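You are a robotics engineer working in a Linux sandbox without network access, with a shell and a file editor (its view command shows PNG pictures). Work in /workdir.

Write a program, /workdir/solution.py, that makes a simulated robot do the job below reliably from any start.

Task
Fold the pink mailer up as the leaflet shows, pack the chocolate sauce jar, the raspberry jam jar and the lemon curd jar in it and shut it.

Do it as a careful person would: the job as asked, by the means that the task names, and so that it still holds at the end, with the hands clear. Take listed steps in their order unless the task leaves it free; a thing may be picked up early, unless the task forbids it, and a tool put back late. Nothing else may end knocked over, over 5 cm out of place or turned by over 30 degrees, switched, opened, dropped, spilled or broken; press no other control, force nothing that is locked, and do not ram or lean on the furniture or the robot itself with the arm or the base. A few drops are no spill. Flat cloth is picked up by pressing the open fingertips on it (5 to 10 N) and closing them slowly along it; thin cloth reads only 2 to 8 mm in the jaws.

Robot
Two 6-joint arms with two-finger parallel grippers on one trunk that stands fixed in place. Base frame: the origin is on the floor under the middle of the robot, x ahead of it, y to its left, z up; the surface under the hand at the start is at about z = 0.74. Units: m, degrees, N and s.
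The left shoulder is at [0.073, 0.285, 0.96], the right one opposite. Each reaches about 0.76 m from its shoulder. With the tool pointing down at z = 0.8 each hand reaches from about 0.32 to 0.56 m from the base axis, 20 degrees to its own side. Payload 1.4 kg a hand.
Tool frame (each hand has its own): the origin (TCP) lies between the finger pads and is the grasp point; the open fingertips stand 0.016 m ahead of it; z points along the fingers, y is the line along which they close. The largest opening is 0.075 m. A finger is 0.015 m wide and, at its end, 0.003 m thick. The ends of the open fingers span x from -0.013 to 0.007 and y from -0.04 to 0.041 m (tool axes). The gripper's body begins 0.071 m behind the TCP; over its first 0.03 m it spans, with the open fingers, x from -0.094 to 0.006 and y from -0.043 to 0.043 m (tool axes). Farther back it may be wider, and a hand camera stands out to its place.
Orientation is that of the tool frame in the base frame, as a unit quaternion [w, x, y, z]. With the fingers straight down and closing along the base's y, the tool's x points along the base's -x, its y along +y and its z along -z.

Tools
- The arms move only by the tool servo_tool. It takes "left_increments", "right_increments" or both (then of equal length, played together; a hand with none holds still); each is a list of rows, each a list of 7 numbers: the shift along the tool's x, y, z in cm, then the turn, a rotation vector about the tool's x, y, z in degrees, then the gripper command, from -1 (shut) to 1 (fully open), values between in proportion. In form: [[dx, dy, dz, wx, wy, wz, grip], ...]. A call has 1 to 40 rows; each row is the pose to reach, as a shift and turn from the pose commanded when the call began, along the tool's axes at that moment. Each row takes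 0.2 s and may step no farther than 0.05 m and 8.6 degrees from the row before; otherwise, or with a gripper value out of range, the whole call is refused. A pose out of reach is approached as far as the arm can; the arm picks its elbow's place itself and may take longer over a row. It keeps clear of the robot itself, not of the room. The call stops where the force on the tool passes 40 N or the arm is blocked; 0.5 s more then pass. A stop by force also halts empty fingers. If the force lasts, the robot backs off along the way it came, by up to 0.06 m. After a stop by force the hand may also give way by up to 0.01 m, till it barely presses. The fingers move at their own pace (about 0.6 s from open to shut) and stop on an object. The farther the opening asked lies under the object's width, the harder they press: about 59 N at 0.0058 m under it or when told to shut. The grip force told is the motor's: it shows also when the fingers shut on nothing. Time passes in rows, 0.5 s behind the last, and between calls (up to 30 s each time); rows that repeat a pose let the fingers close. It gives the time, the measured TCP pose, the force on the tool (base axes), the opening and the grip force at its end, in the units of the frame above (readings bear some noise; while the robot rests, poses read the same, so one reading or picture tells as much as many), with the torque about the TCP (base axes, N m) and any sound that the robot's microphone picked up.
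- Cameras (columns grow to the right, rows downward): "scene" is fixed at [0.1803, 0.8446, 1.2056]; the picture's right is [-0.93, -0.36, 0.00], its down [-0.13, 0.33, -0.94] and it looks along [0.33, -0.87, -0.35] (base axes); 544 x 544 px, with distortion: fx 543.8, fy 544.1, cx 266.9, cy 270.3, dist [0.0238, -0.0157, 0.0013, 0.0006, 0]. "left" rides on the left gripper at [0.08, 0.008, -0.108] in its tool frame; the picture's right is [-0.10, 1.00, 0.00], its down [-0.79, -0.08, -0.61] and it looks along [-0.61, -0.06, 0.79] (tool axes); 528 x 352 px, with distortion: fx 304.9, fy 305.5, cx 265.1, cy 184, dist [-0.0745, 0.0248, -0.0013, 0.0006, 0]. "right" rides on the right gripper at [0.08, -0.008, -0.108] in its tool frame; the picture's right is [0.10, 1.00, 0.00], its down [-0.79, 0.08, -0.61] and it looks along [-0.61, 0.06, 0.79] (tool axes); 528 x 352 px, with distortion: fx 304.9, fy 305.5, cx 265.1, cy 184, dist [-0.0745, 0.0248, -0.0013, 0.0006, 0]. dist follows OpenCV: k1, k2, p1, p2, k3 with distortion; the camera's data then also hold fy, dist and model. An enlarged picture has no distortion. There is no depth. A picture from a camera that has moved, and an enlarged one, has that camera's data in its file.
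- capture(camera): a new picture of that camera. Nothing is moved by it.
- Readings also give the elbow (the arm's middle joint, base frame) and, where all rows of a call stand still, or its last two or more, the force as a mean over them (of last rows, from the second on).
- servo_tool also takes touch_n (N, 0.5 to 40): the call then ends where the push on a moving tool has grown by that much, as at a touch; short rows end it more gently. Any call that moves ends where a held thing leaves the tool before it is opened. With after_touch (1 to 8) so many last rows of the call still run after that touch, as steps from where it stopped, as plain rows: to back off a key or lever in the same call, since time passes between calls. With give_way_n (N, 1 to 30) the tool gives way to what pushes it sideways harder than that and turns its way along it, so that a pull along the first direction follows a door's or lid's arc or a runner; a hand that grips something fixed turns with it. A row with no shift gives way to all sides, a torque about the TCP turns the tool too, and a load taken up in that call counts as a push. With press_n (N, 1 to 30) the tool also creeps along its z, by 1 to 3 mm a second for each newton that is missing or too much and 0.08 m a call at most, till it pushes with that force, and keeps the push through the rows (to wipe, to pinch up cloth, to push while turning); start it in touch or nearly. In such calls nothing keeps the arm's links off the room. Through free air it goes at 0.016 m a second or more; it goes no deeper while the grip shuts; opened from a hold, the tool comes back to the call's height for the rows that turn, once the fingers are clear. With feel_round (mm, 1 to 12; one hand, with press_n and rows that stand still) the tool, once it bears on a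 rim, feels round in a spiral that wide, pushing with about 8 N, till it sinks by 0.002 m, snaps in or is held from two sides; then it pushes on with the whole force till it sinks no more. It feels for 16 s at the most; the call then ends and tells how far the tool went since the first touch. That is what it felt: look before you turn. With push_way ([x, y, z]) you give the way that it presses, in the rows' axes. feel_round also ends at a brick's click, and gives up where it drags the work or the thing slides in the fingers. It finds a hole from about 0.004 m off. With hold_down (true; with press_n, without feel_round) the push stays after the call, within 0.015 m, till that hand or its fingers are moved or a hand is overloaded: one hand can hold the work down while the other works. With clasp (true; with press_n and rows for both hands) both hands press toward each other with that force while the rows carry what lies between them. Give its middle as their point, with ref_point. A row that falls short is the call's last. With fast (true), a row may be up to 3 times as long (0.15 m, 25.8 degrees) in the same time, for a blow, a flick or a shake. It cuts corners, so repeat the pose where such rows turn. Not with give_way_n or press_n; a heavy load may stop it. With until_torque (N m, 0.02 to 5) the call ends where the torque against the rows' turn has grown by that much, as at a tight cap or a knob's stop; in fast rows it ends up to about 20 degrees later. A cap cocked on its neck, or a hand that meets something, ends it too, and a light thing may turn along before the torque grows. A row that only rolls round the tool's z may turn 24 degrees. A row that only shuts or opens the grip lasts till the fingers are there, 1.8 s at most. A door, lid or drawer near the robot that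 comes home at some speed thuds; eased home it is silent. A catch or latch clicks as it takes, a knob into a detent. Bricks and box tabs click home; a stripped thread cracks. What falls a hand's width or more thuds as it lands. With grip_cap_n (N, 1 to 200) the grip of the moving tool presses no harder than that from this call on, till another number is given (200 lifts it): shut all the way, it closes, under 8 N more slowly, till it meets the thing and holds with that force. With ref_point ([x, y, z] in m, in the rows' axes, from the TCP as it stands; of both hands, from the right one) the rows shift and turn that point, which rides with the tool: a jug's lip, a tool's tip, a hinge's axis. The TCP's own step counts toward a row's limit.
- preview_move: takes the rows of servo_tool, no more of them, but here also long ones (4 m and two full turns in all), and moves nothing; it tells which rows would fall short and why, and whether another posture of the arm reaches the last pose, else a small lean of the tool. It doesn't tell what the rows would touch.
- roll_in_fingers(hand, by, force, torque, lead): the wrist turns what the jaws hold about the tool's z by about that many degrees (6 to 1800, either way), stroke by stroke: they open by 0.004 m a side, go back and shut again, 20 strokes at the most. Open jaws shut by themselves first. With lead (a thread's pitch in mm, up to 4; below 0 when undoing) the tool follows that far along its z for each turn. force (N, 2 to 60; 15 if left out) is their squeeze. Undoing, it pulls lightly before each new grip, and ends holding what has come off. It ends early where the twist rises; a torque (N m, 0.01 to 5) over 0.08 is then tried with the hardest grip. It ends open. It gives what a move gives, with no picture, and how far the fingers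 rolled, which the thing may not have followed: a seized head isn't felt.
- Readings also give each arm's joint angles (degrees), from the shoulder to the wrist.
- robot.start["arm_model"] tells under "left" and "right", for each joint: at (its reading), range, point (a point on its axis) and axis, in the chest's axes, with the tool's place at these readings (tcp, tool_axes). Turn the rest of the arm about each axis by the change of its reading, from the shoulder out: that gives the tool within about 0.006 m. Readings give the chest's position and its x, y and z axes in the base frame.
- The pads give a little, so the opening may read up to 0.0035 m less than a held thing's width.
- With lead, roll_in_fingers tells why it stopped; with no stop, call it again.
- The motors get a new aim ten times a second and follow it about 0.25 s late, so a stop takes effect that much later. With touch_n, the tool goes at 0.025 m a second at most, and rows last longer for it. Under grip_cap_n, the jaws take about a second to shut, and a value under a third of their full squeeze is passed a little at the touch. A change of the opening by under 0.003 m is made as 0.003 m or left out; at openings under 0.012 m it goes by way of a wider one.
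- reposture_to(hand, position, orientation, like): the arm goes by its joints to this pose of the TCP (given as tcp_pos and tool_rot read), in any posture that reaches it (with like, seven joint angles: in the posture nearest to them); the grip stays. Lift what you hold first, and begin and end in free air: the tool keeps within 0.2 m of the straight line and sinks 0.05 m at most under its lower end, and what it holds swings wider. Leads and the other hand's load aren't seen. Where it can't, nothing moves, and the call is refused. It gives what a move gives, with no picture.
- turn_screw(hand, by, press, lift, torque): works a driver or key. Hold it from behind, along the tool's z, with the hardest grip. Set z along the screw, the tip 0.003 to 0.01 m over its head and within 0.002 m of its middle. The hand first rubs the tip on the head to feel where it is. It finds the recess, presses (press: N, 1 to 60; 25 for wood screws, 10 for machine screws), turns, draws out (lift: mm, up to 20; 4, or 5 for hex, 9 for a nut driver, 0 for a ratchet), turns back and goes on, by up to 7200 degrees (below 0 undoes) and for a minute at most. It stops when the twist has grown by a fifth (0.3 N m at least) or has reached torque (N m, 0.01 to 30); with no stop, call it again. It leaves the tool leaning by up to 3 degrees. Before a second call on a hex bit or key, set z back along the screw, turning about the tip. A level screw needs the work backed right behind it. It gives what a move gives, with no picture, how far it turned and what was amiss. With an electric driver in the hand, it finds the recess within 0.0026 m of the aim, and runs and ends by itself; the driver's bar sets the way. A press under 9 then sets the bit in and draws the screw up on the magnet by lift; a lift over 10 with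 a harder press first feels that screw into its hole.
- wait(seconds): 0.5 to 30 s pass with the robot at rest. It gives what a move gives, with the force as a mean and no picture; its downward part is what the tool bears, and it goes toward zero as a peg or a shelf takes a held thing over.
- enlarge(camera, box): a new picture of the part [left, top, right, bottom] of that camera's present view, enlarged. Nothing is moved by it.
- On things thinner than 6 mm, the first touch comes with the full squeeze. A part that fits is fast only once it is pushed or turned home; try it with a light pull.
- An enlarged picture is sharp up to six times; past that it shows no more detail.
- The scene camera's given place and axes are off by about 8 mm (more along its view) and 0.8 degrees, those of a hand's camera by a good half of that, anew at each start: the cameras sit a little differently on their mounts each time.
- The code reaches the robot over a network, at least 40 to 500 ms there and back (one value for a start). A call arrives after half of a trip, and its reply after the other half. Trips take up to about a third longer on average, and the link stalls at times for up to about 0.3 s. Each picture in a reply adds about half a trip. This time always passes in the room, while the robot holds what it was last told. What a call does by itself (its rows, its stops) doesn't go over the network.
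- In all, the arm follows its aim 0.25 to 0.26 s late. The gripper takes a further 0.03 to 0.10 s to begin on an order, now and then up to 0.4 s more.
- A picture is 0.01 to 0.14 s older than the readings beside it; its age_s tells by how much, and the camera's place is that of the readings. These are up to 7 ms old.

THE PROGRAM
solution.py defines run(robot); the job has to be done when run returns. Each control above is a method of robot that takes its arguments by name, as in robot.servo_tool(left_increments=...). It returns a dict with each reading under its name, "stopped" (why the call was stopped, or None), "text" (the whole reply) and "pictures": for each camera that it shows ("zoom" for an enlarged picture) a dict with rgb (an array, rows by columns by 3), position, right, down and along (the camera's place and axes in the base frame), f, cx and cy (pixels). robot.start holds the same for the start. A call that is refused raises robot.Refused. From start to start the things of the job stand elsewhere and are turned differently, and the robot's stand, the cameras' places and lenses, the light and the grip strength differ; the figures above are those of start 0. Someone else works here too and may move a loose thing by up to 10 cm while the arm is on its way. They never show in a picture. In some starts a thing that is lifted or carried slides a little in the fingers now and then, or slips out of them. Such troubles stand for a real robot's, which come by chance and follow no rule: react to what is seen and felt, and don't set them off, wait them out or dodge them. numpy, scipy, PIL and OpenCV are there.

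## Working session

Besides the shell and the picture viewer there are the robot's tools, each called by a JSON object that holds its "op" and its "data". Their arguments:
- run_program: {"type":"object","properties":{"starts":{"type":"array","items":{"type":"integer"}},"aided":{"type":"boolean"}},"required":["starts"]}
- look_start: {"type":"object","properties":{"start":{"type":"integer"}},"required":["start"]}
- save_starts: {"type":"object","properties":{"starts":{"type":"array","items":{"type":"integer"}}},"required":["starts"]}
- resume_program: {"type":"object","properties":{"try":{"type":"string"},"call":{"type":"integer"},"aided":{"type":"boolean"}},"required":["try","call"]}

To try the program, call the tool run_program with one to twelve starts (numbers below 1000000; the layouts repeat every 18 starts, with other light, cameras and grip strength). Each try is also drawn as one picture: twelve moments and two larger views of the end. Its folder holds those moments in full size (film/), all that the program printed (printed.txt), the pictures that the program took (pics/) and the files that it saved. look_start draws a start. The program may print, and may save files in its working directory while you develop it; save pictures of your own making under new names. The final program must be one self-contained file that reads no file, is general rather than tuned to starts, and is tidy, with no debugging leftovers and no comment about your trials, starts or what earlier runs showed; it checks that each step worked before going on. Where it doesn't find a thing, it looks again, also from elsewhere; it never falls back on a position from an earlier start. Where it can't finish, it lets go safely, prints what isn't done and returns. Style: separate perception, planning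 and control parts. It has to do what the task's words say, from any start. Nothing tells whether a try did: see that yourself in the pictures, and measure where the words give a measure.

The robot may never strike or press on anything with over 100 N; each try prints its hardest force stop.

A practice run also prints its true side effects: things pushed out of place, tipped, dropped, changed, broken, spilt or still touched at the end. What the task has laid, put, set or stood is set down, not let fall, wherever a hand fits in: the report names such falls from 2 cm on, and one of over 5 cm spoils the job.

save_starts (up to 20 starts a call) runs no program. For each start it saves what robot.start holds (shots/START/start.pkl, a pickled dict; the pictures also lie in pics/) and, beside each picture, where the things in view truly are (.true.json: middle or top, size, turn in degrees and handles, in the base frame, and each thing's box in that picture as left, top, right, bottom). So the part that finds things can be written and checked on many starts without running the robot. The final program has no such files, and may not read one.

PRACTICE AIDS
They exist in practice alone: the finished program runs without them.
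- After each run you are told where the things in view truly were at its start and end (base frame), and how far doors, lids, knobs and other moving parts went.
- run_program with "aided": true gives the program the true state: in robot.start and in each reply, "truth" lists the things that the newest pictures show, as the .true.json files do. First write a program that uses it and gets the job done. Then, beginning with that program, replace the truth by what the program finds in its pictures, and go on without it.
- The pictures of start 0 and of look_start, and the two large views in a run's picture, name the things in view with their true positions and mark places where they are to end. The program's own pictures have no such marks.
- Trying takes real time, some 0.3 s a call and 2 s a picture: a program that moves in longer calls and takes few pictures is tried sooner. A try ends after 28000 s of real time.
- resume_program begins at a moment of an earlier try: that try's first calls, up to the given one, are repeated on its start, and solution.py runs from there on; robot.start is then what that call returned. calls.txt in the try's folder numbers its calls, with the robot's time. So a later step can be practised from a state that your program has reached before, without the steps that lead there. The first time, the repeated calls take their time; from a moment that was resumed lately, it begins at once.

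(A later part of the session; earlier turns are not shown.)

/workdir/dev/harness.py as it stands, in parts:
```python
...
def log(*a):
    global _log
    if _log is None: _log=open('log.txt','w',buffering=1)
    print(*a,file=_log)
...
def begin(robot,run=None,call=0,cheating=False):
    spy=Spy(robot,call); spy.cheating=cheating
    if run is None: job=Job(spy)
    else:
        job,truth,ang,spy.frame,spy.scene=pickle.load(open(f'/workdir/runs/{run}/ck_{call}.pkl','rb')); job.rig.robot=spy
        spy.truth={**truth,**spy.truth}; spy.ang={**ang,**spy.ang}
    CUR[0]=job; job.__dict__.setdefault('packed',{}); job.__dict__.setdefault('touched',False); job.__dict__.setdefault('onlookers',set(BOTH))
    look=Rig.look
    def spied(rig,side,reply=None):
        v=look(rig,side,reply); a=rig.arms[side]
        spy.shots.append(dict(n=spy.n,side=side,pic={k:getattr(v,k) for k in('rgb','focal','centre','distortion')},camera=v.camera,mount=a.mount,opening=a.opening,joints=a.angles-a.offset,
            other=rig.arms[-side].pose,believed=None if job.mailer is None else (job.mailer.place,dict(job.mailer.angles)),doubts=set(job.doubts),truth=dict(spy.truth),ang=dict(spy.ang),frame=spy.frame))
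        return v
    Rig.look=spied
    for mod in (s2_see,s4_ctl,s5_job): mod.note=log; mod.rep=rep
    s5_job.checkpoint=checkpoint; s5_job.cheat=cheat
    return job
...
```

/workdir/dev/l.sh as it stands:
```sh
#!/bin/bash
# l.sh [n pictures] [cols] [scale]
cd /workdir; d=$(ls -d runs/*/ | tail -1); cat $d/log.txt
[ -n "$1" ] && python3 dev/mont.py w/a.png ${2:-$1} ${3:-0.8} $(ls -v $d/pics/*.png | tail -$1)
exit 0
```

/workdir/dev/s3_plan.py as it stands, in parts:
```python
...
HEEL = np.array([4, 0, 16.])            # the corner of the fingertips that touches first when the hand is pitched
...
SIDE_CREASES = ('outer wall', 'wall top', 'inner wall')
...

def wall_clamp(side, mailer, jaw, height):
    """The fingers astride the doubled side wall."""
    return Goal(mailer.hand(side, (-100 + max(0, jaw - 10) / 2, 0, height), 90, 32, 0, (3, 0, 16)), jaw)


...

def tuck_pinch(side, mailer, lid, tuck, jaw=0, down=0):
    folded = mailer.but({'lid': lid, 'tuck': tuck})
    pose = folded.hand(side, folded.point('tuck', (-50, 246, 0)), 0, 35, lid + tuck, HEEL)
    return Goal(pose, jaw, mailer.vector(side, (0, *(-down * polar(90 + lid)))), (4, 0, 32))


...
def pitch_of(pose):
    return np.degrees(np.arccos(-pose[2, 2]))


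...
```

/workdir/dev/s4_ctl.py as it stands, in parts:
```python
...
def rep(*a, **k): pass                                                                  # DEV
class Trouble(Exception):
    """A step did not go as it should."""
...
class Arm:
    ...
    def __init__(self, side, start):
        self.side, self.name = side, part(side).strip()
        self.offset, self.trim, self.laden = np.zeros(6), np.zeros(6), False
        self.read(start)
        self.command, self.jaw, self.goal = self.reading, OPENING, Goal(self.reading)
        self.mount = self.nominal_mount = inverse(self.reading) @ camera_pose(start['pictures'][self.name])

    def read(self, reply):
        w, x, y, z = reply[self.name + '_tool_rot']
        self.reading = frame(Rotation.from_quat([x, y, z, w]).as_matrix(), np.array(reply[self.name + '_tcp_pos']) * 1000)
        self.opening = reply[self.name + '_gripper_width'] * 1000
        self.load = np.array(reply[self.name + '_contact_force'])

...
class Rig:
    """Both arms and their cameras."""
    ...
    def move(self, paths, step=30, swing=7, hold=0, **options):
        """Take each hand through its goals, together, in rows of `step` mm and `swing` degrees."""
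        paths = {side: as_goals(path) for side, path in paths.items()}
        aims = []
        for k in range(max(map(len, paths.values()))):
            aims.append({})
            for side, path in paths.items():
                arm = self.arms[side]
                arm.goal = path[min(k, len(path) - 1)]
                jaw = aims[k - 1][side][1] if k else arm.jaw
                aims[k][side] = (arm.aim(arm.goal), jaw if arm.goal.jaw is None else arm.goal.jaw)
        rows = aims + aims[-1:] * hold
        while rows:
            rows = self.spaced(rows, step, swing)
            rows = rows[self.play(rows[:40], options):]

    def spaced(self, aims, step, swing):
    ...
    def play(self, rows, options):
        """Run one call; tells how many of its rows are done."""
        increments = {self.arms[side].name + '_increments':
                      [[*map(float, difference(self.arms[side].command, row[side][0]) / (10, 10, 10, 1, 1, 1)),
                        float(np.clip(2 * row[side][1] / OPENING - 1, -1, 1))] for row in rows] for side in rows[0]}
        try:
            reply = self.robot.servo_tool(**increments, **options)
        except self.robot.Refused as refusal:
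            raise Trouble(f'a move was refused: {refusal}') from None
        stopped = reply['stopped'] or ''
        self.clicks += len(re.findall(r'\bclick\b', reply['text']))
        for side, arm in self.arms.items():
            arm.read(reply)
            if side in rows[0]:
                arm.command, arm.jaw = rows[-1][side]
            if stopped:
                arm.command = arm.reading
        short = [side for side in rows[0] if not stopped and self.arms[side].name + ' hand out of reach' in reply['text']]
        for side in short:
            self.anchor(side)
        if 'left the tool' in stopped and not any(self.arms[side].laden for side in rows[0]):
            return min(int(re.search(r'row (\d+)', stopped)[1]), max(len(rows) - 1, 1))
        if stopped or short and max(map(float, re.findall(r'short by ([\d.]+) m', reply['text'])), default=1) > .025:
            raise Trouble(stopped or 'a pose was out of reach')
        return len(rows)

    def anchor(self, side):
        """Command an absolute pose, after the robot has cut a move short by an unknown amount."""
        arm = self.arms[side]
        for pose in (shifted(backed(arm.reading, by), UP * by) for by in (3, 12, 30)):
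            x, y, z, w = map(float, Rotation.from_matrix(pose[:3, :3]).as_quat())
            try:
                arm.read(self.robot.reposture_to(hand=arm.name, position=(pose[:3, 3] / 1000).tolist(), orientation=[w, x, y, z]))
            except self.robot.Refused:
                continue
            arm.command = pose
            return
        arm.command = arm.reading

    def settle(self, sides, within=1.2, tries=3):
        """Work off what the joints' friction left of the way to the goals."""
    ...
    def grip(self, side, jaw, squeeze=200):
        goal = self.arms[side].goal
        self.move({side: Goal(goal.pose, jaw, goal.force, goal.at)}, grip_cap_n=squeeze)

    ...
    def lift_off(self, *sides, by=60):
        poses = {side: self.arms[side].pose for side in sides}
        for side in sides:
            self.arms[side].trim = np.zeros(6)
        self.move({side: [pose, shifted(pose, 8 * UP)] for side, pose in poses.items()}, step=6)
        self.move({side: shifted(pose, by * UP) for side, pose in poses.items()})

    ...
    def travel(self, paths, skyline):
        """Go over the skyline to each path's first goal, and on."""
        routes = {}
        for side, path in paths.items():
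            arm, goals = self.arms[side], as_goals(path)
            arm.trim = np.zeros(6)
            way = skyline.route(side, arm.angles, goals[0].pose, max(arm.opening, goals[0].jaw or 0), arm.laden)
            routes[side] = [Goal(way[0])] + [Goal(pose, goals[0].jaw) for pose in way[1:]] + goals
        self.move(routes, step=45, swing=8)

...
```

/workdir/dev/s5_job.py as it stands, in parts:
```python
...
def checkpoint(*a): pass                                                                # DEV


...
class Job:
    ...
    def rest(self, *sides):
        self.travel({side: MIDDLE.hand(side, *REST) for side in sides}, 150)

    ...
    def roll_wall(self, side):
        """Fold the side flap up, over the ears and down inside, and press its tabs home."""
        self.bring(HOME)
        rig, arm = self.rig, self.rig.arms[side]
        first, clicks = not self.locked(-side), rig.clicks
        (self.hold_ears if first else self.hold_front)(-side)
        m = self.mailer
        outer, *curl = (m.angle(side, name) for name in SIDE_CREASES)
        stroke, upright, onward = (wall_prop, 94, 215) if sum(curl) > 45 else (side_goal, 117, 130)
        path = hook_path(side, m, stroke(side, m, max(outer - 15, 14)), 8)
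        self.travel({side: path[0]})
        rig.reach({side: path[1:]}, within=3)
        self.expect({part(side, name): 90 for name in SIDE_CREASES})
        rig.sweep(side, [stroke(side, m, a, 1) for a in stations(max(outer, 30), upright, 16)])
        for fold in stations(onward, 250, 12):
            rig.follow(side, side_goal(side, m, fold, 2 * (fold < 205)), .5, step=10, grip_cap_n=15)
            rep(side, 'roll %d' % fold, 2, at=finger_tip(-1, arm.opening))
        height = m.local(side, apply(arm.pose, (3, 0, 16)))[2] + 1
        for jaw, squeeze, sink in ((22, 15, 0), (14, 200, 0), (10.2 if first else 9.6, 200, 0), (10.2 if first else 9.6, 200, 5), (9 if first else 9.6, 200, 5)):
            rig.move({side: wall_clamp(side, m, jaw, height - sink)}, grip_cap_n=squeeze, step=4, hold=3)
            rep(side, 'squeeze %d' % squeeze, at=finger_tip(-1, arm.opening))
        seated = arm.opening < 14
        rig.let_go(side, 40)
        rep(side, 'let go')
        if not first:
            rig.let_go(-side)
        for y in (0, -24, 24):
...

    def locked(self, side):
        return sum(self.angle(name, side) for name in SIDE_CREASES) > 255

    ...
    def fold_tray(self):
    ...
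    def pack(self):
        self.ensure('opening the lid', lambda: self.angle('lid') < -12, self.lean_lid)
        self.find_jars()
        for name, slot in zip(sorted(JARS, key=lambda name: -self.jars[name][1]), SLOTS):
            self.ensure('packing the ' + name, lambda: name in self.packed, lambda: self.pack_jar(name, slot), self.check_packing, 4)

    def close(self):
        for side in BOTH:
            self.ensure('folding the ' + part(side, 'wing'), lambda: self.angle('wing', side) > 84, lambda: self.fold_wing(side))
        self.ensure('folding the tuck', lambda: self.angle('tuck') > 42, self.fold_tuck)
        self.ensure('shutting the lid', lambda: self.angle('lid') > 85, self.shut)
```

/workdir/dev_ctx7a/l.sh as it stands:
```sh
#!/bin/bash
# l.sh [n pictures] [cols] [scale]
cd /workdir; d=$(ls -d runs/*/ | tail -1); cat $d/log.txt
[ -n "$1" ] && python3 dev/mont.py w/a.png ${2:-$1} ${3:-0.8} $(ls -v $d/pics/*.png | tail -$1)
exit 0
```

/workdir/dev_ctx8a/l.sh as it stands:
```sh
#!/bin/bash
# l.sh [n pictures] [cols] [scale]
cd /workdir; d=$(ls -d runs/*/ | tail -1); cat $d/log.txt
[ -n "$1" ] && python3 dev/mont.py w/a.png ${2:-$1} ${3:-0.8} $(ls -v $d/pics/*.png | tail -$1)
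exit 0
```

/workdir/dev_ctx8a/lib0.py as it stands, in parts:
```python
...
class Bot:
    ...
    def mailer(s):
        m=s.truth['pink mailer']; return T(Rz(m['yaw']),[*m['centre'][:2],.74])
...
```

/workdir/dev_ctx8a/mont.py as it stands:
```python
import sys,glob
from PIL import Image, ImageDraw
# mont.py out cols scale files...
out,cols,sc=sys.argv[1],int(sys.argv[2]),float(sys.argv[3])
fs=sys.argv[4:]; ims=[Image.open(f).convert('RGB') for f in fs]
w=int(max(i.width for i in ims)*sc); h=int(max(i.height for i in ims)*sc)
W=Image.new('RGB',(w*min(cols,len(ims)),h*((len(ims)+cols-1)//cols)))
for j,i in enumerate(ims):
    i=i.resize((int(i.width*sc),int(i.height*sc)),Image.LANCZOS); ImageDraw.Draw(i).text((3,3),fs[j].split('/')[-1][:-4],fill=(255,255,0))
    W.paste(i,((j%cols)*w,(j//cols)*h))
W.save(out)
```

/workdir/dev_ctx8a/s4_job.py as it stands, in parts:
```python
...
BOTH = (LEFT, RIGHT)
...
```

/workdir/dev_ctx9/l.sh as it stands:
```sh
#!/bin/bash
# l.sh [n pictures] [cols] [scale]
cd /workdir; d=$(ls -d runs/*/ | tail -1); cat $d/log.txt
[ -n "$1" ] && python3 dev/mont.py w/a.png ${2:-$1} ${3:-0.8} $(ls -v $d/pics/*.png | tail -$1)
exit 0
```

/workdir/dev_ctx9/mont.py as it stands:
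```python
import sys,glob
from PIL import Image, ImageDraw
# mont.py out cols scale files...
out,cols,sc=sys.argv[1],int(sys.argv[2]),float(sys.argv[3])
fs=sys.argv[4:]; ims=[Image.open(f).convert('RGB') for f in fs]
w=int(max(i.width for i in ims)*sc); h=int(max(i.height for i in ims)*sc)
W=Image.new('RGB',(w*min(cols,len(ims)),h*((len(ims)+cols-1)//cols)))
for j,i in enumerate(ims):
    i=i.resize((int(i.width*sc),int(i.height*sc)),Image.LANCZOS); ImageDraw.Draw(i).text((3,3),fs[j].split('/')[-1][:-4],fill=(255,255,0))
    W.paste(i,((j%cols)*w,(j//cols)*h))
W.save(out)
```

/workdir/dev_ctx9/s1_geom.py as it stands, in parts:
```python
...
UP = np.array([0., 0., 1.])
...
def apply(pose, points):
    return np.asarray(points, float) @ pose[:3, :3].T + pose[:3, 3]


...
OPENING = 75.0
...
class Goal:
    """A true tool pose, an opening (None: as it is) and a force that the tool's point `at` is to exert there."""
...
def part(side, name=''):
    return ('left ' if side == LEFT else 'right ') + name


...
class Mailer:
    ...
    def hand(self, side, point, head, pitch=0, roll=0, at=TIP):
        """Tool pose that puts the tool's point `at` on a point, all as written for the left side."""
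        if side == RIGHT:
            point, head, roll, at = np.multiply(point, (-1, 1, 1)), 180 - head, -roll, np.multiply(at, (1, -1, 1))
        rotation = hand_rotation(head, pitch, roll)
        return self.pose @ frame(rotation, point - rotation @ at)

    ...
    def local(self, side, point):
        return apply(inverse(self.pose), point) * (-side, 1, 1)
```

```bash
cd /workdir && dev/l.sh | cut -c1-200 | tail -28
```

```text
X 548 start w32.0/0 [89.  92.5 65.7] tab x 73.29 z 6.24 [-89.   2.  13.] 32 [0.4 1.1 0.7] 85.5 84.5 [-0.8 -1.1 13.4]
X 549 tilt w29.2/2 [89.  91.9 68.2] tab x 75.23 z 5.53 [-91.  14.  14.] 46 [-1.1 -0.6 -0.4] 85.7 84.5 [-0.9 -0.5 12.2]
X 552 settled w29.2/2 [88.9 92.1 67.4] tab x 74.62 z 5.80 [-91.  21.  17.] 48 [-0.3  0.1 -0.5] 86.0 84.5 [-0.7 -1.  11.8]
X 553 press w29.2/1 [89.  92.7 67.4] tab x 75.23 z 5.44 [-90.  25.  17.] 49 [-2.2  0.9  8.9] 86.1 84.5 [-1.8 -1.9 11.9]
X 554 shut w18.7/36 [89.5 79.3 89.3] tab x 84.29 z 4.15 [-92.  25.  17.] 49 [-2.1 -2.4 14.6] 86.4 84.5 [-1.2 -0.6 12.4]
X 555 (12, 12) w16.9/40 [89.1 77.  93.5] tab x 86.41 z 4.14 [-92.  25.  18.] 49 [-2.5  0.3 18.9] 86.4 84.5 [-1.4 -0.5 13.6]
X 556 (12, 16) w16.6/37 [89.2 75.9 95.2] tab x 87.09 z 4.12 [-91.  25.  18.] 49 [-2.4 -0.2 22.1] 86.4 84.5 [-1.1 -0.8 12.3]
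X 557 (12, 20) w15.8/34 [89.2 75.1 96.6] tab x 87.77 z 4.10 [-91.  25.  18.] 48 [-1.3  0.2 22.2] 86.4 84.5 [-0.7 -1.7 13.2]
X 558 eased w8.6/41 [ 89.9  71.7 108.5] tab x 97.16 z 3.61 [-99.  24.  18.] 48 [1.3 0.4 0.7] 86.7 84.5 [-1.2 -1.  11.8]
X 559 open w59.8/0 [ 89.7  74.3 104.8] tab x 95.87 z 3.36 [-99.  31.  24.] 50 [-0.2 -0.2  0. ] 86.7 84.5 [-1.1 -1.8 12.5]
```

```bash
cd /workdir && python3 - <<'EOF'
p='/workdir/dev/s4_ctl.py'; s=open(p).read()
s=s.replace("""        rows = aims + aims[-1:] * hold
        while rows:
            rows = self.spaced(rows, step, swing)
            rows = rows[self.play(rows[:40], options):]
""","""        rows, held = aims + aims[-1:] * hold, {side: (arm.command, arm.jaw) for side, arm in self.arms.items()}
        while rows:
            rows = self.spaced(rows, step, swing)
            done, halted = self.play(rows[:40], options)
            rows = [held | row for row in rows[done:] or rows[-1:]] if halted else rows[done:]
""")
s=s.replace('''        """Run one call; tells how many of its rows are done."""''','''        """Run one call; tells how many of its rows are done, and whether a yielding card in the jaws halted it."""''')
s=s.replace("""            return min(int(re.search(r'row (\\d+)', stopped)[1]), max(len(rows) - 1, 1))
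""","""            return int(re.search(r'row (\\d+)', stopped)[1]), True
""")
s=s.replace("""        return len(rows)

    def anchor""","""        return len(rows), False

    def anchor""")
open(p,'w').write(s)
EOF
cat > solution.py <<'EOF'
import sys; sys.path.insert(0,'/workdir/dev')
from harness import *
@guarded
def run(robot):
    job=begin(robot,'065_start17',548); self=job; side=RIGHT; s=job.rig.robot
    rig, arm = self.rig, self.rig.arms[side]
    m = self.mailer
    def show(tag):
        a,b,c=np.radians([s.ang[part(side,n)] for n in SIDE_CREASES])
        log('X',s.n,tag,'w%.1f/%.0f'%(arm.opening,s.last['right_grasp_force']),np.degrees([a,b,c]),'tab x %.2f z %.2f'%(103.3+63*np.cos(a)+6.7*np.cos(a+b)+63*np.cos(a+b+c),1.5+63*np.sin(a)+6.7*np.sin(a+b)+63*np.sin(a+b+c)),np.round(m.local(side,apply(arm.pose,(3,0,16)))),round(pitch_of(arm.pose)),arm.load,s.ang['front'],s.ang['back'],rig.arms[-side].load)
    def clamp(gap,jaw,pitch,y,z,down=0):
        return Goal(m.hand(side, (-100 + max(0, gap - 10) / 2, y, z), 90, pitch, 0, (3, 0, 16)), jaw, -down*UP, (0,0,-71))
    show('start')
    arm.trim=np.zeros(6)
    rig.move({side: [clamp(30,30,40,12,17),clamp(30,30,48,22,20)]}, step=4,swing=3, hold=1); show('tilt')
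    rig.settle([side],2); show('settled')
    rig.move({side: clamp(15,15,48,22,20)}, step=3,swing=3, hold=2,grip_cap_n=200); show('narrow')
    rig.move({side: [clamp(15,15,48,22,15),clamp(15,15,48,22,15,6)]}, step=4,swing=3, hold=1); show('press')
    rig.move({side: clamp(15,0,48,22,15,6)}, step=2,swing=3, hold=3,grip_cap_n=50); show('shut')
    rig.move({side: clamp(12,20,48,22,15,6)}, step=4, hold=1); show('loose')
    for z,down in ((14,12),(13,16),(12,20)):
        rig.move({side: clamp(10,20,48,22,z,down)}, step=4, hold=2); show((z,down))
    rig.move({side: clamp(10,None,48,22,17)}, step=4, hold=1); show('eased')
    rig.move({side: clamp(10,60,48,22,19)}, step=4, hold=2); show('open')
EOF
```

```text
(no output)
```

{"op": "resume_program", "data": {"try": "065_start17", "call": 548, "aided": true}}

```text
start 17: the program ran to its end; ended at 955 s after 14 calls; force stops 0; side effects: mailer left front ear is still touched; mailer left back ear is still touched; mailer left inner is still touched; picture: runs/067_start17/film.png
truly, at the start (base frame, m): pink mailer middle [0.293, -0.003, 0.741], turned -59.0 degrees; chocolate sauce jar middle [0.574, -0.261, 0.759], turned -173.0 degrees; pink mailer inside top [0.296, -0.001, 0.743], turned -59.0 degrees; raspberry jam jar middle [0.471, 0.467, 0.759], turned -145.0 degrees; lemon curd jar middle [0.489, -0.231, 0.759], turned -58.0 degrees; pink mailer left outer wall middle [0.223, 0.113, 0.741], turned to -0.0 degrees (shut 90.0, open 0.0); pink mailer left wall top middle [0.205, 0.143, 0.741], turned to 0.0 degrees (shut 90.0, open 0.0); pink mailer left back ear middle [0.303, 0.149, 0.741], turned to 0.0 degrees (shut 90.0, open 0.0); pink mailer left inner wall middle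 [0.188, 0.172, 0.741], turned to 0.0 degrees (shut 90.0, open 0.0); pink mailer back wall middle [0.369, 0.043, 0.741], turned to -0.0 degrees (shut 90.0, open 0.0); pink mailer front wall middle [0.218, -0.048, 0.741], turned to 0.0 degrees (shut 90.0, open 0.0); pink mailer left lid wing middle [0.383, 0.186, 0.741], turned to 0.0 degrees (shut 90.0, open 0.0); pink mailer lid middle [0.442, 0.087, 0.741], turned to -0.0 degrees (shut 90.0, open 0.0); pink mailer right outer wall middle [0.362, -0.119, 0.741], turned to -0.0 degrees (shut 90.0, open 0.0); pink mailer right back ear middle [0.432, -0.065, 0.741], turned to 0.0 degrees (shut 90.0, open 0.0); pink mailer right front ear middle [0.283, -0.155, 0.741], turned to -0.0 degrees (shut 90.0, open 0.0)
truly, at the end (base frame, m): pink mailer middle [0.358, 0.06, 0.742], turned -86.0 degrees; pink mailer inside top [0.362, 0.061, 0.743], turned -86.0 degrees; raspberry jam jar middle [0.471, 0.467, 0.759], turned -145.0 degrees; lemon curd jar middle [0.284, -0.324, 0.759], turned -173.0 degrees; pink mailer right outer wall middle [0.366, -0.043, 0.773], turned to 89.5 degrees (shut 90.0, open 0.0); pink mailer right inner wall middle [0.365, -0.036, 0.774], turned to 90.6 degrees (shut 90.0, open 0.0); pink mailer right wall top middle [0.366, -0.04, 0.805], turned to 88.7 degrees (shut 90.0, open 0.0); pink mailer right front ear middle [0.333, -0.042, 0.773], turned to 89.5 degrees (shut 90.0, open 0.0); pink mailer left back ear middle [0.385, 0.162, 0.773], turned to 90.5 degrees (shut 90.0, open 0.0); pink mailer left front ear middle [0.318, 0.158, 0.773], turned to 87.9 degrees (shut 90.0, open 0.0); pink mailer left outer wall middle [0.349, 0.19, 0.758], turned to 32.3 degrees (shut 90.0, open 0.0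); pink mailer left wall top middle [0.347, 0.219, 0.777], turned to -0.2 degrees (shut 90.0, open 0.0); pink mailer left lid wing middle [0.415, 0.18, 0.859], turned to 0.7 degrees (shut 90.0, open 0.0); pink mailer right lid wing middle [0.432, -0.05, 0.86], turned to 0.1 degrees (shut 90.0, open 0.0); pink mailer front wall middle [0.301, 0.056, 0.773], turned to 87.4 degrees (shut 90.0, open 0.0); pink mailer back wall middle [0.417, 0.065, 0.773], turned to 85.8 degrees (shut 90.0, open 0.0)
truly, parts that move: pink mailer left outer wall turns from 90 (shut) to 0 (open) degrees: -0 at the start, -0 to 33.8 on the way, 32.3 at the end; pink mailer left wall top turns from 90 (shut) to 0 (open) degrees: 0 at the start, -0.2 to 0 on the way, -0.2 at the end; pink mailer left back ear turns from 90 (shut) to 0 (open) degrees: 0 at the start, 0 to 102.5 on the way, 90.5 at the end; pink mailer left inner wall turns from 90 (shut) to 0 (open) degrees: 0 at the start, 0 to 0.1 on the way, 0.1 at the end; pink mailer back wall turns from 90 (shut) to 0 (open) degrees: -0 at the start, -0 to 85.8 on the way, 85.8 at the end; pink mailer front wall turns from 90 (shut) to 0 (open) degrees: 0 at the start, 0 to 87.4 on the way, 87.4 at the end; pink mailer left lid wing turns from 90 (shut) to 0 (open) degrees: 0 at the start, 0 to 0.7 on the way, 0.7 at the end; pink mailer lid turns from 90 (shut) to 0 (open) degrees: -0 at the start, -0 to -0 on the way, -0 at the end
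```

```bash
cd /workdir && dev/l.sh | cut -c1-200 | tail -28
```

```text
X 548 start w32.0/0 [89.  92.5 65.7] tab x 73.29 z 6.24 [-89.   2.  13.] 32 [0.4 1.1 0.7] 85.5 84.5 [-0.8 -1.1 13.4]
X 549 tilt w29.2/2 [89. 92. 68.] tab x 75.12 z 5.56 [-91.  13.  15.] 46 [-1.5 -1.3 -0.1] 85.7 84.5 [-0.9 -0.5 12.1]
X 552 settled w29.2/1 [89.  92.4 67.1] tab x 74.61 z 5.71 [-92.  21.  19.] 48 [-0.6 -0.8 -0.2] 86.0 84.6 [-0.8 -1.  12. ]
#553 STOP stopped in row 5 (right hand): the held thing left the tool; the commanded pose is now the measured one
X 554 narrow w14.8/0 [ 89.6  78.4 100.8] tab x 95.87 z 2.91 [-96.  34.  27.] 50 [-0.5  0.6 -1.2] 87.1 85.5 [-2.6 -0.3 15.8]
#555  > heard: click, click
X 555 press w14.8/0 [89.6 80.5 98.8] tab x 95.93 z 2.66 [-94.  30.  19.] 50 [-1.1 -0.7  3.2] 87.1 85.7 [-0.4  0.3 14.6]
X 556 shut w8.6/49 [89.6 82.1 98.3] tab x 97.11 z 2.47 [-93.  30.  19.] 49 [0.2 1.4 3. ] 87.2 85.7 [-0.5  0.1 14.9]
X 557 loose w19.8/0 [89.6 82.  97.2] tab x 95.79 z 2.49 [-93.  30.  19.] 50 [0.7 2.  3.5] 87.2 85.7 [-0.4 -0.7 15.6]
X 558 (14, 12) w19.8/0 [89.6 82.1 97.2] tab x 95.90 z 2.48 [-91.  30.  19.] 50 [-0.5  1.4  9. ] 87.3 85.7 [-0.7 -0.2 15.8]
X 559 (13, 16) w19.4/0 [89.5 83.8 95.5] tab x 95.88 z 2.29 [-89.  30.  19.] 50 [ 0.   1.8 11.5] 87.3 85.7 [-0.9 -0.7 15.3]
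X 560 (12, 20) w19.4/0 [89.5 88.6 90.7] tab x 95.83 z 1.73 [-89.  30.  18.] 49 [-0.6  1.6 17. ] 87.3 85.7 [-1.1 -0.8 16. ]
X 561 eased w19.8/0 [89.5 88.7 90.6] tab x 95.83 z 1.72 [-98.  31.  21.] 49 [ 0.4  0.1 -0.3] 87.4 85.8 [-0.9 -1.9 15.8]
X 562 open w59.8/0 [89.5 88.7 90.6] tab x 95.83 z 1.72 [-97.  33.  25.] 50 [ 0.2  0.3 -1.5] 87.4 85.8 [ 0.  -0.1 16. ]
```

```bash
cd /workdir && cat dev/sub.py && python3 - <<'EOF'
import sys; sys.path.insert(0,'/workdir/dev')
from sub import sub
s=open('/workdir/dev/s5_job.py').read()
a=s.index("        height = m.local(side, apply(arm.pose, (3, 0, 16)))[2] + 1\n"); b=s.index("    def locked(self, side):")
s=s[:a]+'''        self.seat_wall(side)
        rig.grip(side, OPENING)
        rig.lift_off(side, by=75)
        (rig.lift_off if first else rig.let_go)(-side)

    def seat_wall(self, side):
        """With the palm on the doubled wall, squeeze it so that its tabs slide into the slots; then press them home."""
        rig, arm, m = self.rig, self.rig.arms[side], self.mailer
        arm.trim, clicks = np.zeros(6), rig.clicks
        rig.move({side: wall_clamp(side, m, 30, 17, 40)}, step=4, swing=3)
        for press in (5, 8, 3):
            rig.move({side: wall_clamp(side, m, 30, 23)}, step=4, swing=3, hold=1)
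            rep(side, 'tilted', at=HEEL)
            rig.grip(side, 15)
            rig.grip(side, 19)
            rep(side, 'narrow', at=HEEL)
            rig.move({side: [wall_clamp(side, m, 19, 15), wall_clamp(side, m, 19, 15, down=press)]}, step=4, hold=1)
            rep(side, 'palm', at=HEEL)
            rig.grip(side, 0, 50)
            rep(side, 'shut', at=HEEL)
            if arm.opening > 20:
                raise Trouble('the inner wall is jammed')
            rig.grip(side, 19)
            rig.move({side: wall_clamp(side, m, 19, 12, down=20)}, step=4, hold=2)
            rep(side, 'home', at=HEEL)
            if rig.clicks >= clicks + 2:
                return
        raise Trouble('the tabs did not click')

'''+s[b:]
s=s.replace("        first, clicks = not self.locked(-side), rig.clicks\n","        first = not self.locked(-side)\n")
open('/workdir/dev/s5_job.py','w').write(s)
s=open('/workdir/dev/s3_plan.py').read()
a=s.index("def wall_clamp("); b=s.index("def tuck_pinch(")
s=s[:a]+'''def wall_clamp(side, mailer, jaw, height, pitch=47, down=0):
    """The fingers astride the doubled side wall, so aslant that the palm comes to lie on it."""
    pose = mailer.hand(side, (-98, (pitch - 32) * 1.4, height), 90, pitch, 0, HEEL)
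    return Goal(pose, jaw, -down * UP, (0, 0, -71))


'''+s[b:]
open('/workdir/dev/s3_plan.py','w').write(s)
s=open('/workdir/dev/s4_ctl.py').read()
s=s.replace("self.offset, self.trim, self.laden = np.zeros(6), np.zeros(6), False","self.offset, self.trim, self.laden, self.adrift = np.zeros(6), np.zeros(6), False, False")
s=s.replace("""            if stopped:
                arm.command = arm.reading
""","""            if stopped:
                arm.command, arm.adrift = arm.reading, True
""")
s=s.replace("""            arm.command = pose
            return
""","""            arm.command, arm.adrift = pose, False
            return
""")
s=s.replace("""            arm.trim = np.zeros(6)
            way = skyline""","""            arm.trim = np.zeros(6)
            if arm.adrift and not arm.laden:
                self.anchor(side)
            way = skyline""")
open('/workdir/dev/s4_ctl.py','w').write(s)
s=open('/workdir/dev/harness.py').read()
s=s.replace("    look=Rig.look\n","    for a in job.rig.arms.values(): a.__dict__.setdefault('adrift',False)\n    look=Rig.look\n")
open('/workdir/dev/harness.py','w').write(s)
EOF
cat dev/s2_see.py
cat > solution.py <<'EOF'
import sys; sys.path.insert(0,'/workdir/dev')
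from harness import *
@guarded
def run(robot):
    job=begin(robot,'061_start17',517)
    job.fold_tray(); job.pack(); job.close(); job.rest(*BOTH); checkpoint(job,'end')
EOF
```

```text
def sub(f,a,b,n=1):
    f='/workdir/dev/'+f; s=open(f).read(); assert s.count(a)>=1,(f,a); open(f,'w').write(s.replace(a,b) if n==0 else s.replace(a,b,n))
from s1_geom import *

# ----------------------------------------------------------------------------------------------
# Perception
# ----------------------------------------------------------------------------------------------


def sample(image, pixels):
    grid = np.atleast_3d(pixels.astype(np.float32)) if pixels.ndim == 3 else pixels.astype(np.float32)[None]
    values = cv2.remap(image, grid[..., 0], grid[..., 1], cv2.INTER_LINEAR, borderValue=0)
    return values if pixels.ndim == 3 else values[0]


def camera_pose(picture):
    axes = Rotation.from_matrix(np.c_[picture['right'], picture['down'], picture['along']]).as_matrix()
    return frame(axes, np.array(picture['position']) * 1000)


class View:
    """A hand camera's picture, prepared for finding things in it."""

    def __init__(self, picture, camera, mount, opening):
        self.rgb, self.camera = picture['rgb'], camera
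        self.focal = np.array([picture['f'], picture.get('fy', picture['f'])])
        self.centre = np.array([picture['cx'], picture['cy']])
        self.distortion = np.array(picture.get('dist', np.zeros(5)), float)
        self.smooth = image = cv2.GaussianBlur(self.rgb.astype(np.float32), (0, 0), .8) + 4
        self.red, self.blue = np.log(image[..., 0] / image[..., 1]), np.log(image[..., 2] / image[..., 1])
        self.pink = (ramp(np.minimum(self.red + 1.5 * self.blue, 2 * self.red), .02, .14) * ramp(self.red, 1.15, .95)
                     * ramp(image[..., 0], 45, 70))
        self.slope = cv2.Sobel(image, cv2.CV_32F, 1, 0) / 8, cv2.Sobel(image, cv2.CV_32F, 0, 1) / 8
        self.light = image.mean(2)
        self.clear = np.ones(self.pink.shape, np.float32)
        bar = [(x, y, z) for x in (6, -94) for y in (-62, 62) for z in (-62, -75)]
        for solid in [(FINGER + (0, opening / 2, 0)) * (1, which, 1) for which in (1, -1)] + [bar]:
            self.hide(apply(inverse(mount), solid))

    def hide(self, corners):
        """Leave out what a convex solid, given in the camera's frame, covers."""
        corners = corners[corners[:, 2] > 10]
        if not len(corners):
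            return
        hull = cv2.convexHull(self.project(corners).astype(np.int32))
        cv2.fillConvexPoly(self.clear, hull, 0)
        cv2.polylines(self.clear, [hull], True, 0, 13)

    def project(self, points):
        x, y = np.moveaxis(points[..., :2] / np.maximum(points[..., 2:], 5), -1, 0)
        k1, k2, p1, p2, k3 = self.distortion
        r = np.minimum(x * x + y * y, 2)
        return np.stack([x * k + 2 * p1 * x * y + p2 * (r + 2 * x * x),
                         y * k + p1 * (r + 2 * y * y) + 2 * p2 * x * y], -1) * self.focal + self.centre

    def pixels(self, points):
        return self.project(apply(inverse(self.camera), points))

    def card_edges(self, pixels, normals, reach):
        """Along each normal: offsets, and how much each looks like an edge with pink card behind it."""
        steps = np.arange(-reach - 3., reach + 4)
        at = pixels[:, None] + steps[None, :, None] * normals[:, None]
        gx, gy = (sample(slope, at) for slope in self.slope)
        nx, ny = normals[:, None, None, 0], normals[:, None, None, 1]
        across, along, pink = norm(gx * nx + gy * ny), norm(gx * ny - gy * nx), sample(self.pink, at)
        before, here, after = across[:, 2:-4], across[:, 3:-3], across[:, 4:-2]
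        contrast = np.maximum(here - 1.5 * along[:, 3:-3], 0) / (sample(self.light, at)[:, 3:-3] + 25)
        weight = ((here >= before) * (here > after) * pink[:, :-6] * (1 - .4 * pink[:, 5:-1])
                  * contrast ** 2 / (contrast ** 2 + .04 ** 2) * sample(self.clear, at)[:, 3:-3])
        return steps[3:-3] + np.clip((after - before) / (4 * here - 2 * before - 2 * after + 1e-6), -.5, .5), weight


class Rim:
    """The part of the card's cut edges and folded corners that a camera (posed in the mailer's frame) should see."""

    def __init__(self, view, camera, angles):
        frames, eye, to_camera = panel_frames(angles), camera[:3, 3], inverse(camera)
        facing = np.sign(((eye - frames[:, :3, 3]) * frames[:, :3, 2]).sum(1))
        flat = RIM_POINT + np.outer(np.where(RIM_NEIGHBOUR < 0, facing[RIM_PANEL], -.7), UP * CARD / 2)
        points = placed(frames, RIM_PANEL, flat)
        pixels = view.project(apply(to_camera, points))
        along, out = (view.project(apply(to_camera, placed(frames, RIM_PANEL, flat + d))) - pixels for d in (RIM_ALONG, RIM_OUT))
        length = norm(along) + 1e-9
        normals = along[:, ::-1] * (1, -1) / length[:, None]
        outward = (normals * out).sum(1)
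        keep = (apply(to_camera, points)[:, 2] > 40) & (np.abs(outward) > .12) & (sample(view.clear, pixels) > .99)
        bent = np.array([abs(angles.get(name, 0)) > 25 for name in NAMES])
        keep &= (RIM_NEIGHBOUR < 0) | bent[RIM_PANEL] & (facing[RIM_PANEL] != facing[RIM_NEIGHBOUR])
        keep[keep] = in_sight(frames, eye, points[keep], RIM_PANEL[keep])
        self.view, self.panel, self.flat, self.pixels = view, RIM_PANEL[keep], flat[keep], pixels[keep]
        self.normals, self.length = (normals * np.sign(outward)[:, None])[keep], np.minimum(length, 1.5)[keep]

    def matches(self, sigma):
        """Offsets of nearby picture edges from each rim point, and their weights."""
        if not len(self.panel):
            return np.zeros((0, 1)), np.zeros((0, 1))
        offsets, weights = self.view.card_edges(self.pixels, self.normals, int(2.5 * sigma + 1))
        return offsets, weights * np.exp(-.5 * (offsets / sigma) ** 2)

    def support(self, sigma=1.5):
        return self.matches(sigma)[1].max(1)

    def agreement(self, names=NAMES):
        """Share of the named panels' visible rim that lies on a picture edge."""
        weight = self.length * np.isin(self.panel, [NAMES.index(name) for name in names])
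        return (weight * ramp(self.support(), .1, .3)).sum() / (weight.sum() + 5)

    def motion(self, camera, frames):
        moved = self.view.project(apply(inverse(camera), placed(frames, self.panel, self.flat)))
        return ((moved - self.pixels) * self.normals).sum(1)


def align(views, model, spread, sigmas=(7, 5, 3.5, 2.5, 1.7, 1.2, 1, 1)):
    """Fit x, of prior 0 +- spread, so that model(x) = (cameras, angles) lays the rim on the pictures' edges."""
    x, prior = np.zeros(len(spread)), np.diag(1 / np.square(spread, dtype=float))
    for sigma in sigmas:
        information, pull = prior.copy(), -prior @ x
        cameras, angles = model(x)
        varied = [(c, panel_frames(a)) for c, a in map(model, x + .05 * np.eye(len(x)))]
        for k, view in enumerate(views):
            rim = Rim(view, cameras[k], angles)
            offsets, weights = rim.matches(sigma)
            total = weights.sum(1)
            weight = rim.length * total / (total + .25) / (2 * sigma) ** 2
            slope = np.array([rim.motion(c[k], frames) / .05 for c, frames in varied])
            information += (slope * weight) @ slope.T
            pull += slope @ (weight * (weights * offsets).sum(1) / (total + 1e-9))
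        x += np.linalg.solve(information, pull)
    return x, information


def locate_camera(view, mailer):
    """Pose of a camera in the mailer's frame from one picture of it, when its reading is degrees off."""
    camera = inverse(mailer.pose) @ view.camera
    rim = Rim(view, camera, mailer.angles)
    if len(rim.panel) < 60:
        return None
    weights = view.card_edges(rim.pixels, rim.normals, 70)[1].astype(np.float32)
    weights = cv2.blur(cv2.dilate(weights, np.ones((1, 5))), (5, 1)) * rim.length[:, None]
    slope = np.array([rim.motion(nudge(camera, np.r_[0, 0, 0, e * .1]), panel_frames(mailer.angles)) / .1 for e in np.eye(3)])
    wide = np.arange(-9, 9.1, .5)
    turns = np.stack(np.meshgrid(wide, wide, np.arange(-7.5, 7.6, 1.5)), -1).reshape(-1, 3)
    columns = np.clip(np.round(turns @ slope).astype(int) + 70, 0, 140)
    camera = nudge(camera, np.r_[0, 0, 0, turns[weights[np.arange(len(weights)), columns].sum(1).argmax()]])
    x, information = align([view], lambda x: ([nudge(camera, x)], mailer.angles), [20, 20, 20, 5, 5, 5], (7, 7, 5, 5, 3.5, 2.5, 1.7, 1.2, 1, 1))
    camera = nudge(camera, x)
    return (camera, information) if Rim(view, camera, mailer.angles).agreement() > .7 else None


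def search_mailer(views, angles, centre, span):
    """Coarse search for the place (x, y, yaw) at which the card's shape covers the pink in the pictures."""
    frames = panel_frames(angles)
    inside = placed(frames, FACE_PANEL[::3], FACE_POINT[::3])
    halo = RIM_POINT[::6] + 14 * RIM_OUT[::6]
    free = panel_at(halo[:, :2]) < 0
    halo = placed(frames, RIM_PANEL[::6][free], halo[free])
    halo = halo[halo[:, 2] < 8]
    points, signs = np.r_[inside, halo], np.r_[np.ones(len(inside)), -np.ones(len(halo))]
    evidence = [cv2.blur(view.clear * (2 * view.pink - 1), (5, 5)) for view in views]
    best, span = np.array(centre, float), np.array(span, float)
    for step in (np.array([16, 16, 7.]), np.array([5, 5, 2.])):
        xs, ys, yaws = (c + np.arange(-(s // d), s // d + 1) * d for c, s, d in zip(best, span, step))
        shifts = np.stack(np.meshgrid(xs, ys, [0.]), -1).reshape(-1, 1, 3)
        found = []
        for yaw in yaws:
            world = apply(on_table(0, 0, yaw), points) + shifts
            score = sum(sample(e, view.pixels(world)) for e, view in zip(evidence, views)) @ signs
            found.append((score.max(), *shifts[score.argmax(), 0, :2], yaw))
        best, span = np.array(max(found)[1:]), step * 1.3
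    return best


class Fit:
    """A state of the mailer, the cameras' poses in its frame, and how well they explain the views."""

    def __init__(self, views, mailer, cameras=None, sigma=1.5):
        self.views, self.mailer = views, mailer
        self.cameras = cameras or [inverse(mailer.pose) @ view.camera for view in views]
        outline = placed(panel_frames(mailer.angles), OUTLINE_PANEL, OUTLINE_POINT)
        edges, rim_length, pink, area = 0, 0, 0, 0
        for view, camera in zip(views, self.cameras):
            rim = Rim(view, camera, mailer.angles)
            edges, rim_length = edges + rim.length @ ramp(rim.support(sigma), .05, .35), rim_length + rim.length.sum()
            pixels, shape = np.round(view.project(apply(inverse(camera), outline))).astype(np.int32), np.zeros(view.pink.shape, np.uint8)
            for number in range(len(NAMES)):
                cv2.fillPoly(shape, [pixels[OUTLINE_PANEL == number]], 1)
            seen = shape * view.clear
            pink, area = pink + (seen * view.pink).sum(), area + seen.sum()
        self.agreement, self.cover = edges / (rim_length + 20), pink / (area + 500)
        self.score = edges - .4 * rim_length + (2 * pink - area) / 50

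    @property
    def sound(self):
        return self.agreement > .6 and self.cover > .85

    def refined(self, loose, spread=(12, 12, 5)):
        """With the place, the cameras and the creases in `loose` (name -> degrees of doubt) laid on the edges."""
        start, n = self.mailer, 3 + len(loose)

        def believed(x):
            return Mailer(start.place + x[:3], {**start.angles, **{name: start.angles[name] + d for name, d in zip(loose, x[3:n])}})

        def model(x):
            m = believed(x)
            return [inverse(m.pose) @ nudge(view.camera, x[n + 6 * k:]) for k, view in enumerate(self.views)], m.angles
        x, _ = align(self.views, model, [*spread, *loose.values(), *[1, 1, 1, .25, .25, .25] * len(self.views)])
        return Fit(self.views, believed(x), model(x)[0])

    def scanned(self, names):
        """With the named creases at the angles, of all that they can take, that score best."""
        mailer = self.mailer
        for group, (low, high) in CREASE_RANGES.items():
            if group[0] in names:
                states = [mailer] + [mailer.but(dict.fromkeys(group, a) | ({'base': a * (a < 28)} if 'back' in group else {}))
                                     for a in np.arange(low, high, 6. / len(group))]
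                mailer = max(states, key=lambda state: Fit(self.views, state, self.cameras, 3.5).score)
        return Fit(self.views, mailer, self.cameras)


CREASE_RANGES = {('front',): (0, 100), ('back',): (0, 100), ('lid',): (-42, 95), ('tuck',): (0, 110)} | {
    tuple(part(side, name) for name in group): limits for side in BOTH for group, limits in (
        (['outer wall'], (0, 95)), (['wall top', 'inner wall'], (0, 92)), (['front ear'], (-12, 120)), (['back ear'], (-12, 120)),
        (['wing'], (0, 120)))}


def recognise(views, mailer, doubts):
    """The state that best explains the views, from a guess in which the creases in `doubts` may be far off."""
    def polish(fit):
        angles = fit.mailer.angles
        return fit.refined({name: 6 if name in doubts else 3 for name in NAMES if angles[name] or name in doubts})

    def better(*fits):
        return max(fits, key=lambda fit: fit.score)
    best = polish(Fit(views, mailer))
    for names, span in ((doubts, (32, 32, 14)), (NAMES, (130, 130, 42)), (NAMES, (32, 32, 14))):
        if not best.sound or best.agreement < .8:
            guess = mailer if names is doubts else best.mailer
            best = better(best, polish(Fit(views, guess.at(search_mailer(views, guess.angles, guess.place, span)))))
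        scanned = best.scanned(names)
        if scanned.mailer is not best.mailer:
            best = better(best, polish(scanned))
        if best.sound:
            break
    return best


def jar_tint(view, name):
    """How much each pixel looks like the jar, by its colour beside that of the table."""
    wood = (view.clear > .5) & (view.blue < -.25) & (view.blue > -.6) & (view.red > .12)
    table = np.median(np.dstack([view.red, view.blue, view.light])[wood], axis=0) if wood.sum() > 3000 else (.25, -.38, 130)
    red, blue = view.red - table[0], view.blue - table[1]
    if 'lemon' in name:
        return ramp(-blue - red, .25, .6) * ramp(red, -.4, -.3)
    if 'raspberry' in name:
        return ramp(red, .45, .75) * ramp(blue, .15, .3)
    return ramp(red + blue, .1, .2) * ramp(blue, .3, .22) * ramp(red, .02, .08) * ramp(red, .45, .35) * ramp(view.light / table[2], 1.2, .9)


def lid_fit(view, tint, near, height):
    """The place by `near` at which the far edge of a jar's lid lies best on the picture, and how well."""
    ways = np.c_[polar(np.arange(0, 360, 12)).T, np.zeros(30)]
    away = np.r_[near, height] - view.camera[:3, 3]
    ways = ways[ways @ away > -.25 * norm(away[:2]) - .05 * norm(away)]
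    centres = np.array(block(near[0] + np.arange(-18, 19.), near[1] + np.arange(-18, 19.), [height]))[:, None]
    edge = view.pixels(centres + LID_RADIUS * ways)
    out = view.pixels(centres + (LID_RADIUS + 1) * ways) - edge
    inner, outer = (edge + by * out / norm(out)[..., None] for by in (-1.6, 1.6))
    colour = np.dstack([view.red, view.blue, .5 * np.log(view.light)])
    step = norm(sample(colour, inner) - sample(colour, outer))
    seen = sample(view.clear, outer)
    score = (step / (step + .12) * (1 - .7 * sample(tint, outer)) * (.6 + .4 * sample(tint, inner)) * seen).sum(1) / (seen.sum(1) + 3)
    return score.max(), centres[score.argmax(), 0, :2]


def find_jar(views, name, centre=(450, 0), span=(300, 620), sure=.35):
    """Where the jar stands, within `span` of the centre; None if no view shows it."""
    height, cell = TABLE + LID_HEIGHT, 3.
    grid = np.stack(np.meshgrid(*(c + np.arange(-s - 36, s + 37, cell) for c, s in zip(centre, span)), [height]), -1)[:, :, 0]
    radius = cell * np.hypot(*np.mgrid[-12:13, -12:13])
    disc, ring = radius < 20, (radius > 29) & (radius < 36)
    found = [(0, None)]
    for view in views:
        tint = jar_tint(view, name)
        near = norm(grid - view.camera[:3, 3]) < 3 * (view.camera[2, 3] - height)
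        plan = sample(tint * view.clear, view.pixels(grid)) * near * (apply(inverse(view.camera), grid)[..., 2] > 40)
        blobs = cv2.filter2D(plan.astype(np.float32), -1, disc / disc.sum() - ring / ring.sum())[12:-12, 12:-12]
        for _ in range(2):
            row, column = np.unravel_index(blobs.argmax(), blobs.shape)
            if blobs[row, column] > .08:
                score, place = lid_fit(view, tint, grid[row + 12, column + 12, :2], height)
                found.append((score * min(.5 + blobs[row, column], 1), place))
            cv2.circle(blobs, (int(column), int(row)), 14, 0, -1)
    score, place = max(found, key=lambda f: f[0])
    note('   jar', name, '%.2f' % score, place)
    return place if score > sure else None


def fit_mount(views, mount):
    """How a camera sits off its nominal mount, from the silhouette of the open fingers; with its information."""
    image = cv2.GaussianBlur(np.mean([view.rgb[..., 0] for view in views], 0).astype(np.float32), (0, 0), .7)
    points, ways, hands = [], [], []
    for which in (1, -1):
        for line in FINGER_SILHOUETTE:
            for a, b in zip(np.array(line[:-1]) * (1, which, 1), np.array(line[1:]) * (1, which, 1)):
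                for share in np.linspace(.2, .85, int(np.clip(norm(b - a) / 3, 3, 10))):
                    points.append(a + (b - a) * share), ways.append((b - a) / norm(b - a)), hands.append(which)
    points, ways = np.array(points), np.array(ways)

    def pixels(x, points=points):
        return views[0].project(apply(inverse(nudge(mount, x)), points))
    x, prior = np.zeros(6), np.diag(1 / np.square([3, 3, 5.5, .45, .45, .45]))
    along = pixels(x, points + ways) - pixels(x)
    normals = along[:, ::-1] * (-1, 1) * (np.array(hands) / norm(along))[:, None]

    def contrast(x):
        return np.clip(sample(image, pixels(x) + 3 * normals) - sample(image, pixels(x) - 3 * normals), -60, 60).sum()
    x = max((np.array([a, b, c, 0, 0, 0.]) for a in range(-11, 12) for b in range(-11, 12) for c in (-10, 0, 10)), key=contrast)
    for reach in (7, 6, 5, 4, 3, 3, 2, 2):
        steps = np.arange(-reach, reach + .01, .25)
        at = pixels(x)[:, None] + steps[None, :, None] * normals[:, None]
        rise = np.maximum(sample(image, at + .5 * normals[:, None]) - sample(image, at - .5 * normals[:, None]), 0)
        offset = (rise ** 2 * steps).sum(1) / ((rise ** 2).sum(1) + 1e-6)
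        weight = 2 * (rise.max(1) > 6) / (1 + (3 * offset / reach) ** 2)
        slope = np.array([((pixels(x + .01 * e) - pixels(x)) * normals).sum(1) / .01 for e in np.eye(6)])
        information = prior + (slope * weight) @ slope.T
        x = x + np.linalg.solve(information, slope @ (weight * offset) - prior @ x)
    return x, information


def whitener(information, floor):
    return np.linalg.cholesky(np.linalg.inv(np.linalg.inv(information) + np.diag(np.square(floor)))).T


def solve_calibration(sightings, mounts, mount_fits, mailer):
    """Joint offsets and camera mounts of both arms, and the place of the blank that they looked at.

    A sighting is (side, joint angles, camera pose in the mailer's frame, its information).
    """
    weights = [whitener(s[3], [.7, .7, .7, .15, .15, .15]) for s in sightings]
    mount_weights = {side: whitener(fit[1], [.5, .5, .5, .05, .05, .05]) for side, fit in mount_fits.items()}

    def unpack(x):
        return x[:3], {LEFT: x[3:9], RIGHT: x[9:15]}, {LEFT: x[15:21], RIGHT: x[21:27]}

    def errors(x):
        shift, offsets, tilts = unpack(x)
        to_mailer = inverse(on_table(*(mailer.place + shift)))
        return [weight @ difference(camera, to_mailer @ nudge(arm_chain(side, angles + offsets[side])[0] @ mounts[side], tilts[side]))
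                for (side, angles, camera, _), weight in zip(sightings, weights)]

    def residuals(x):
        tilts = unpack(x)[2]
        return np.concatenate([*errors(x), x[3:15] / 1.6, *(mount_weights[s] @ (tilts[s] - mount_fits[s][0]) for s in tilts)])
    x = least_squares(residuals, np.r_[np.zeros(15), mount_fits[LEFT][0], mount_fits[RIGHT][0]], max_nfev=6).x
    shift, offsets, tilts = unpack(x)
    return offsets, {side: nudge(mounts[side], tilts[side]) for side in tilts}, Mailer(mailer.place + shift), norm(np.array(errors(x)))
```

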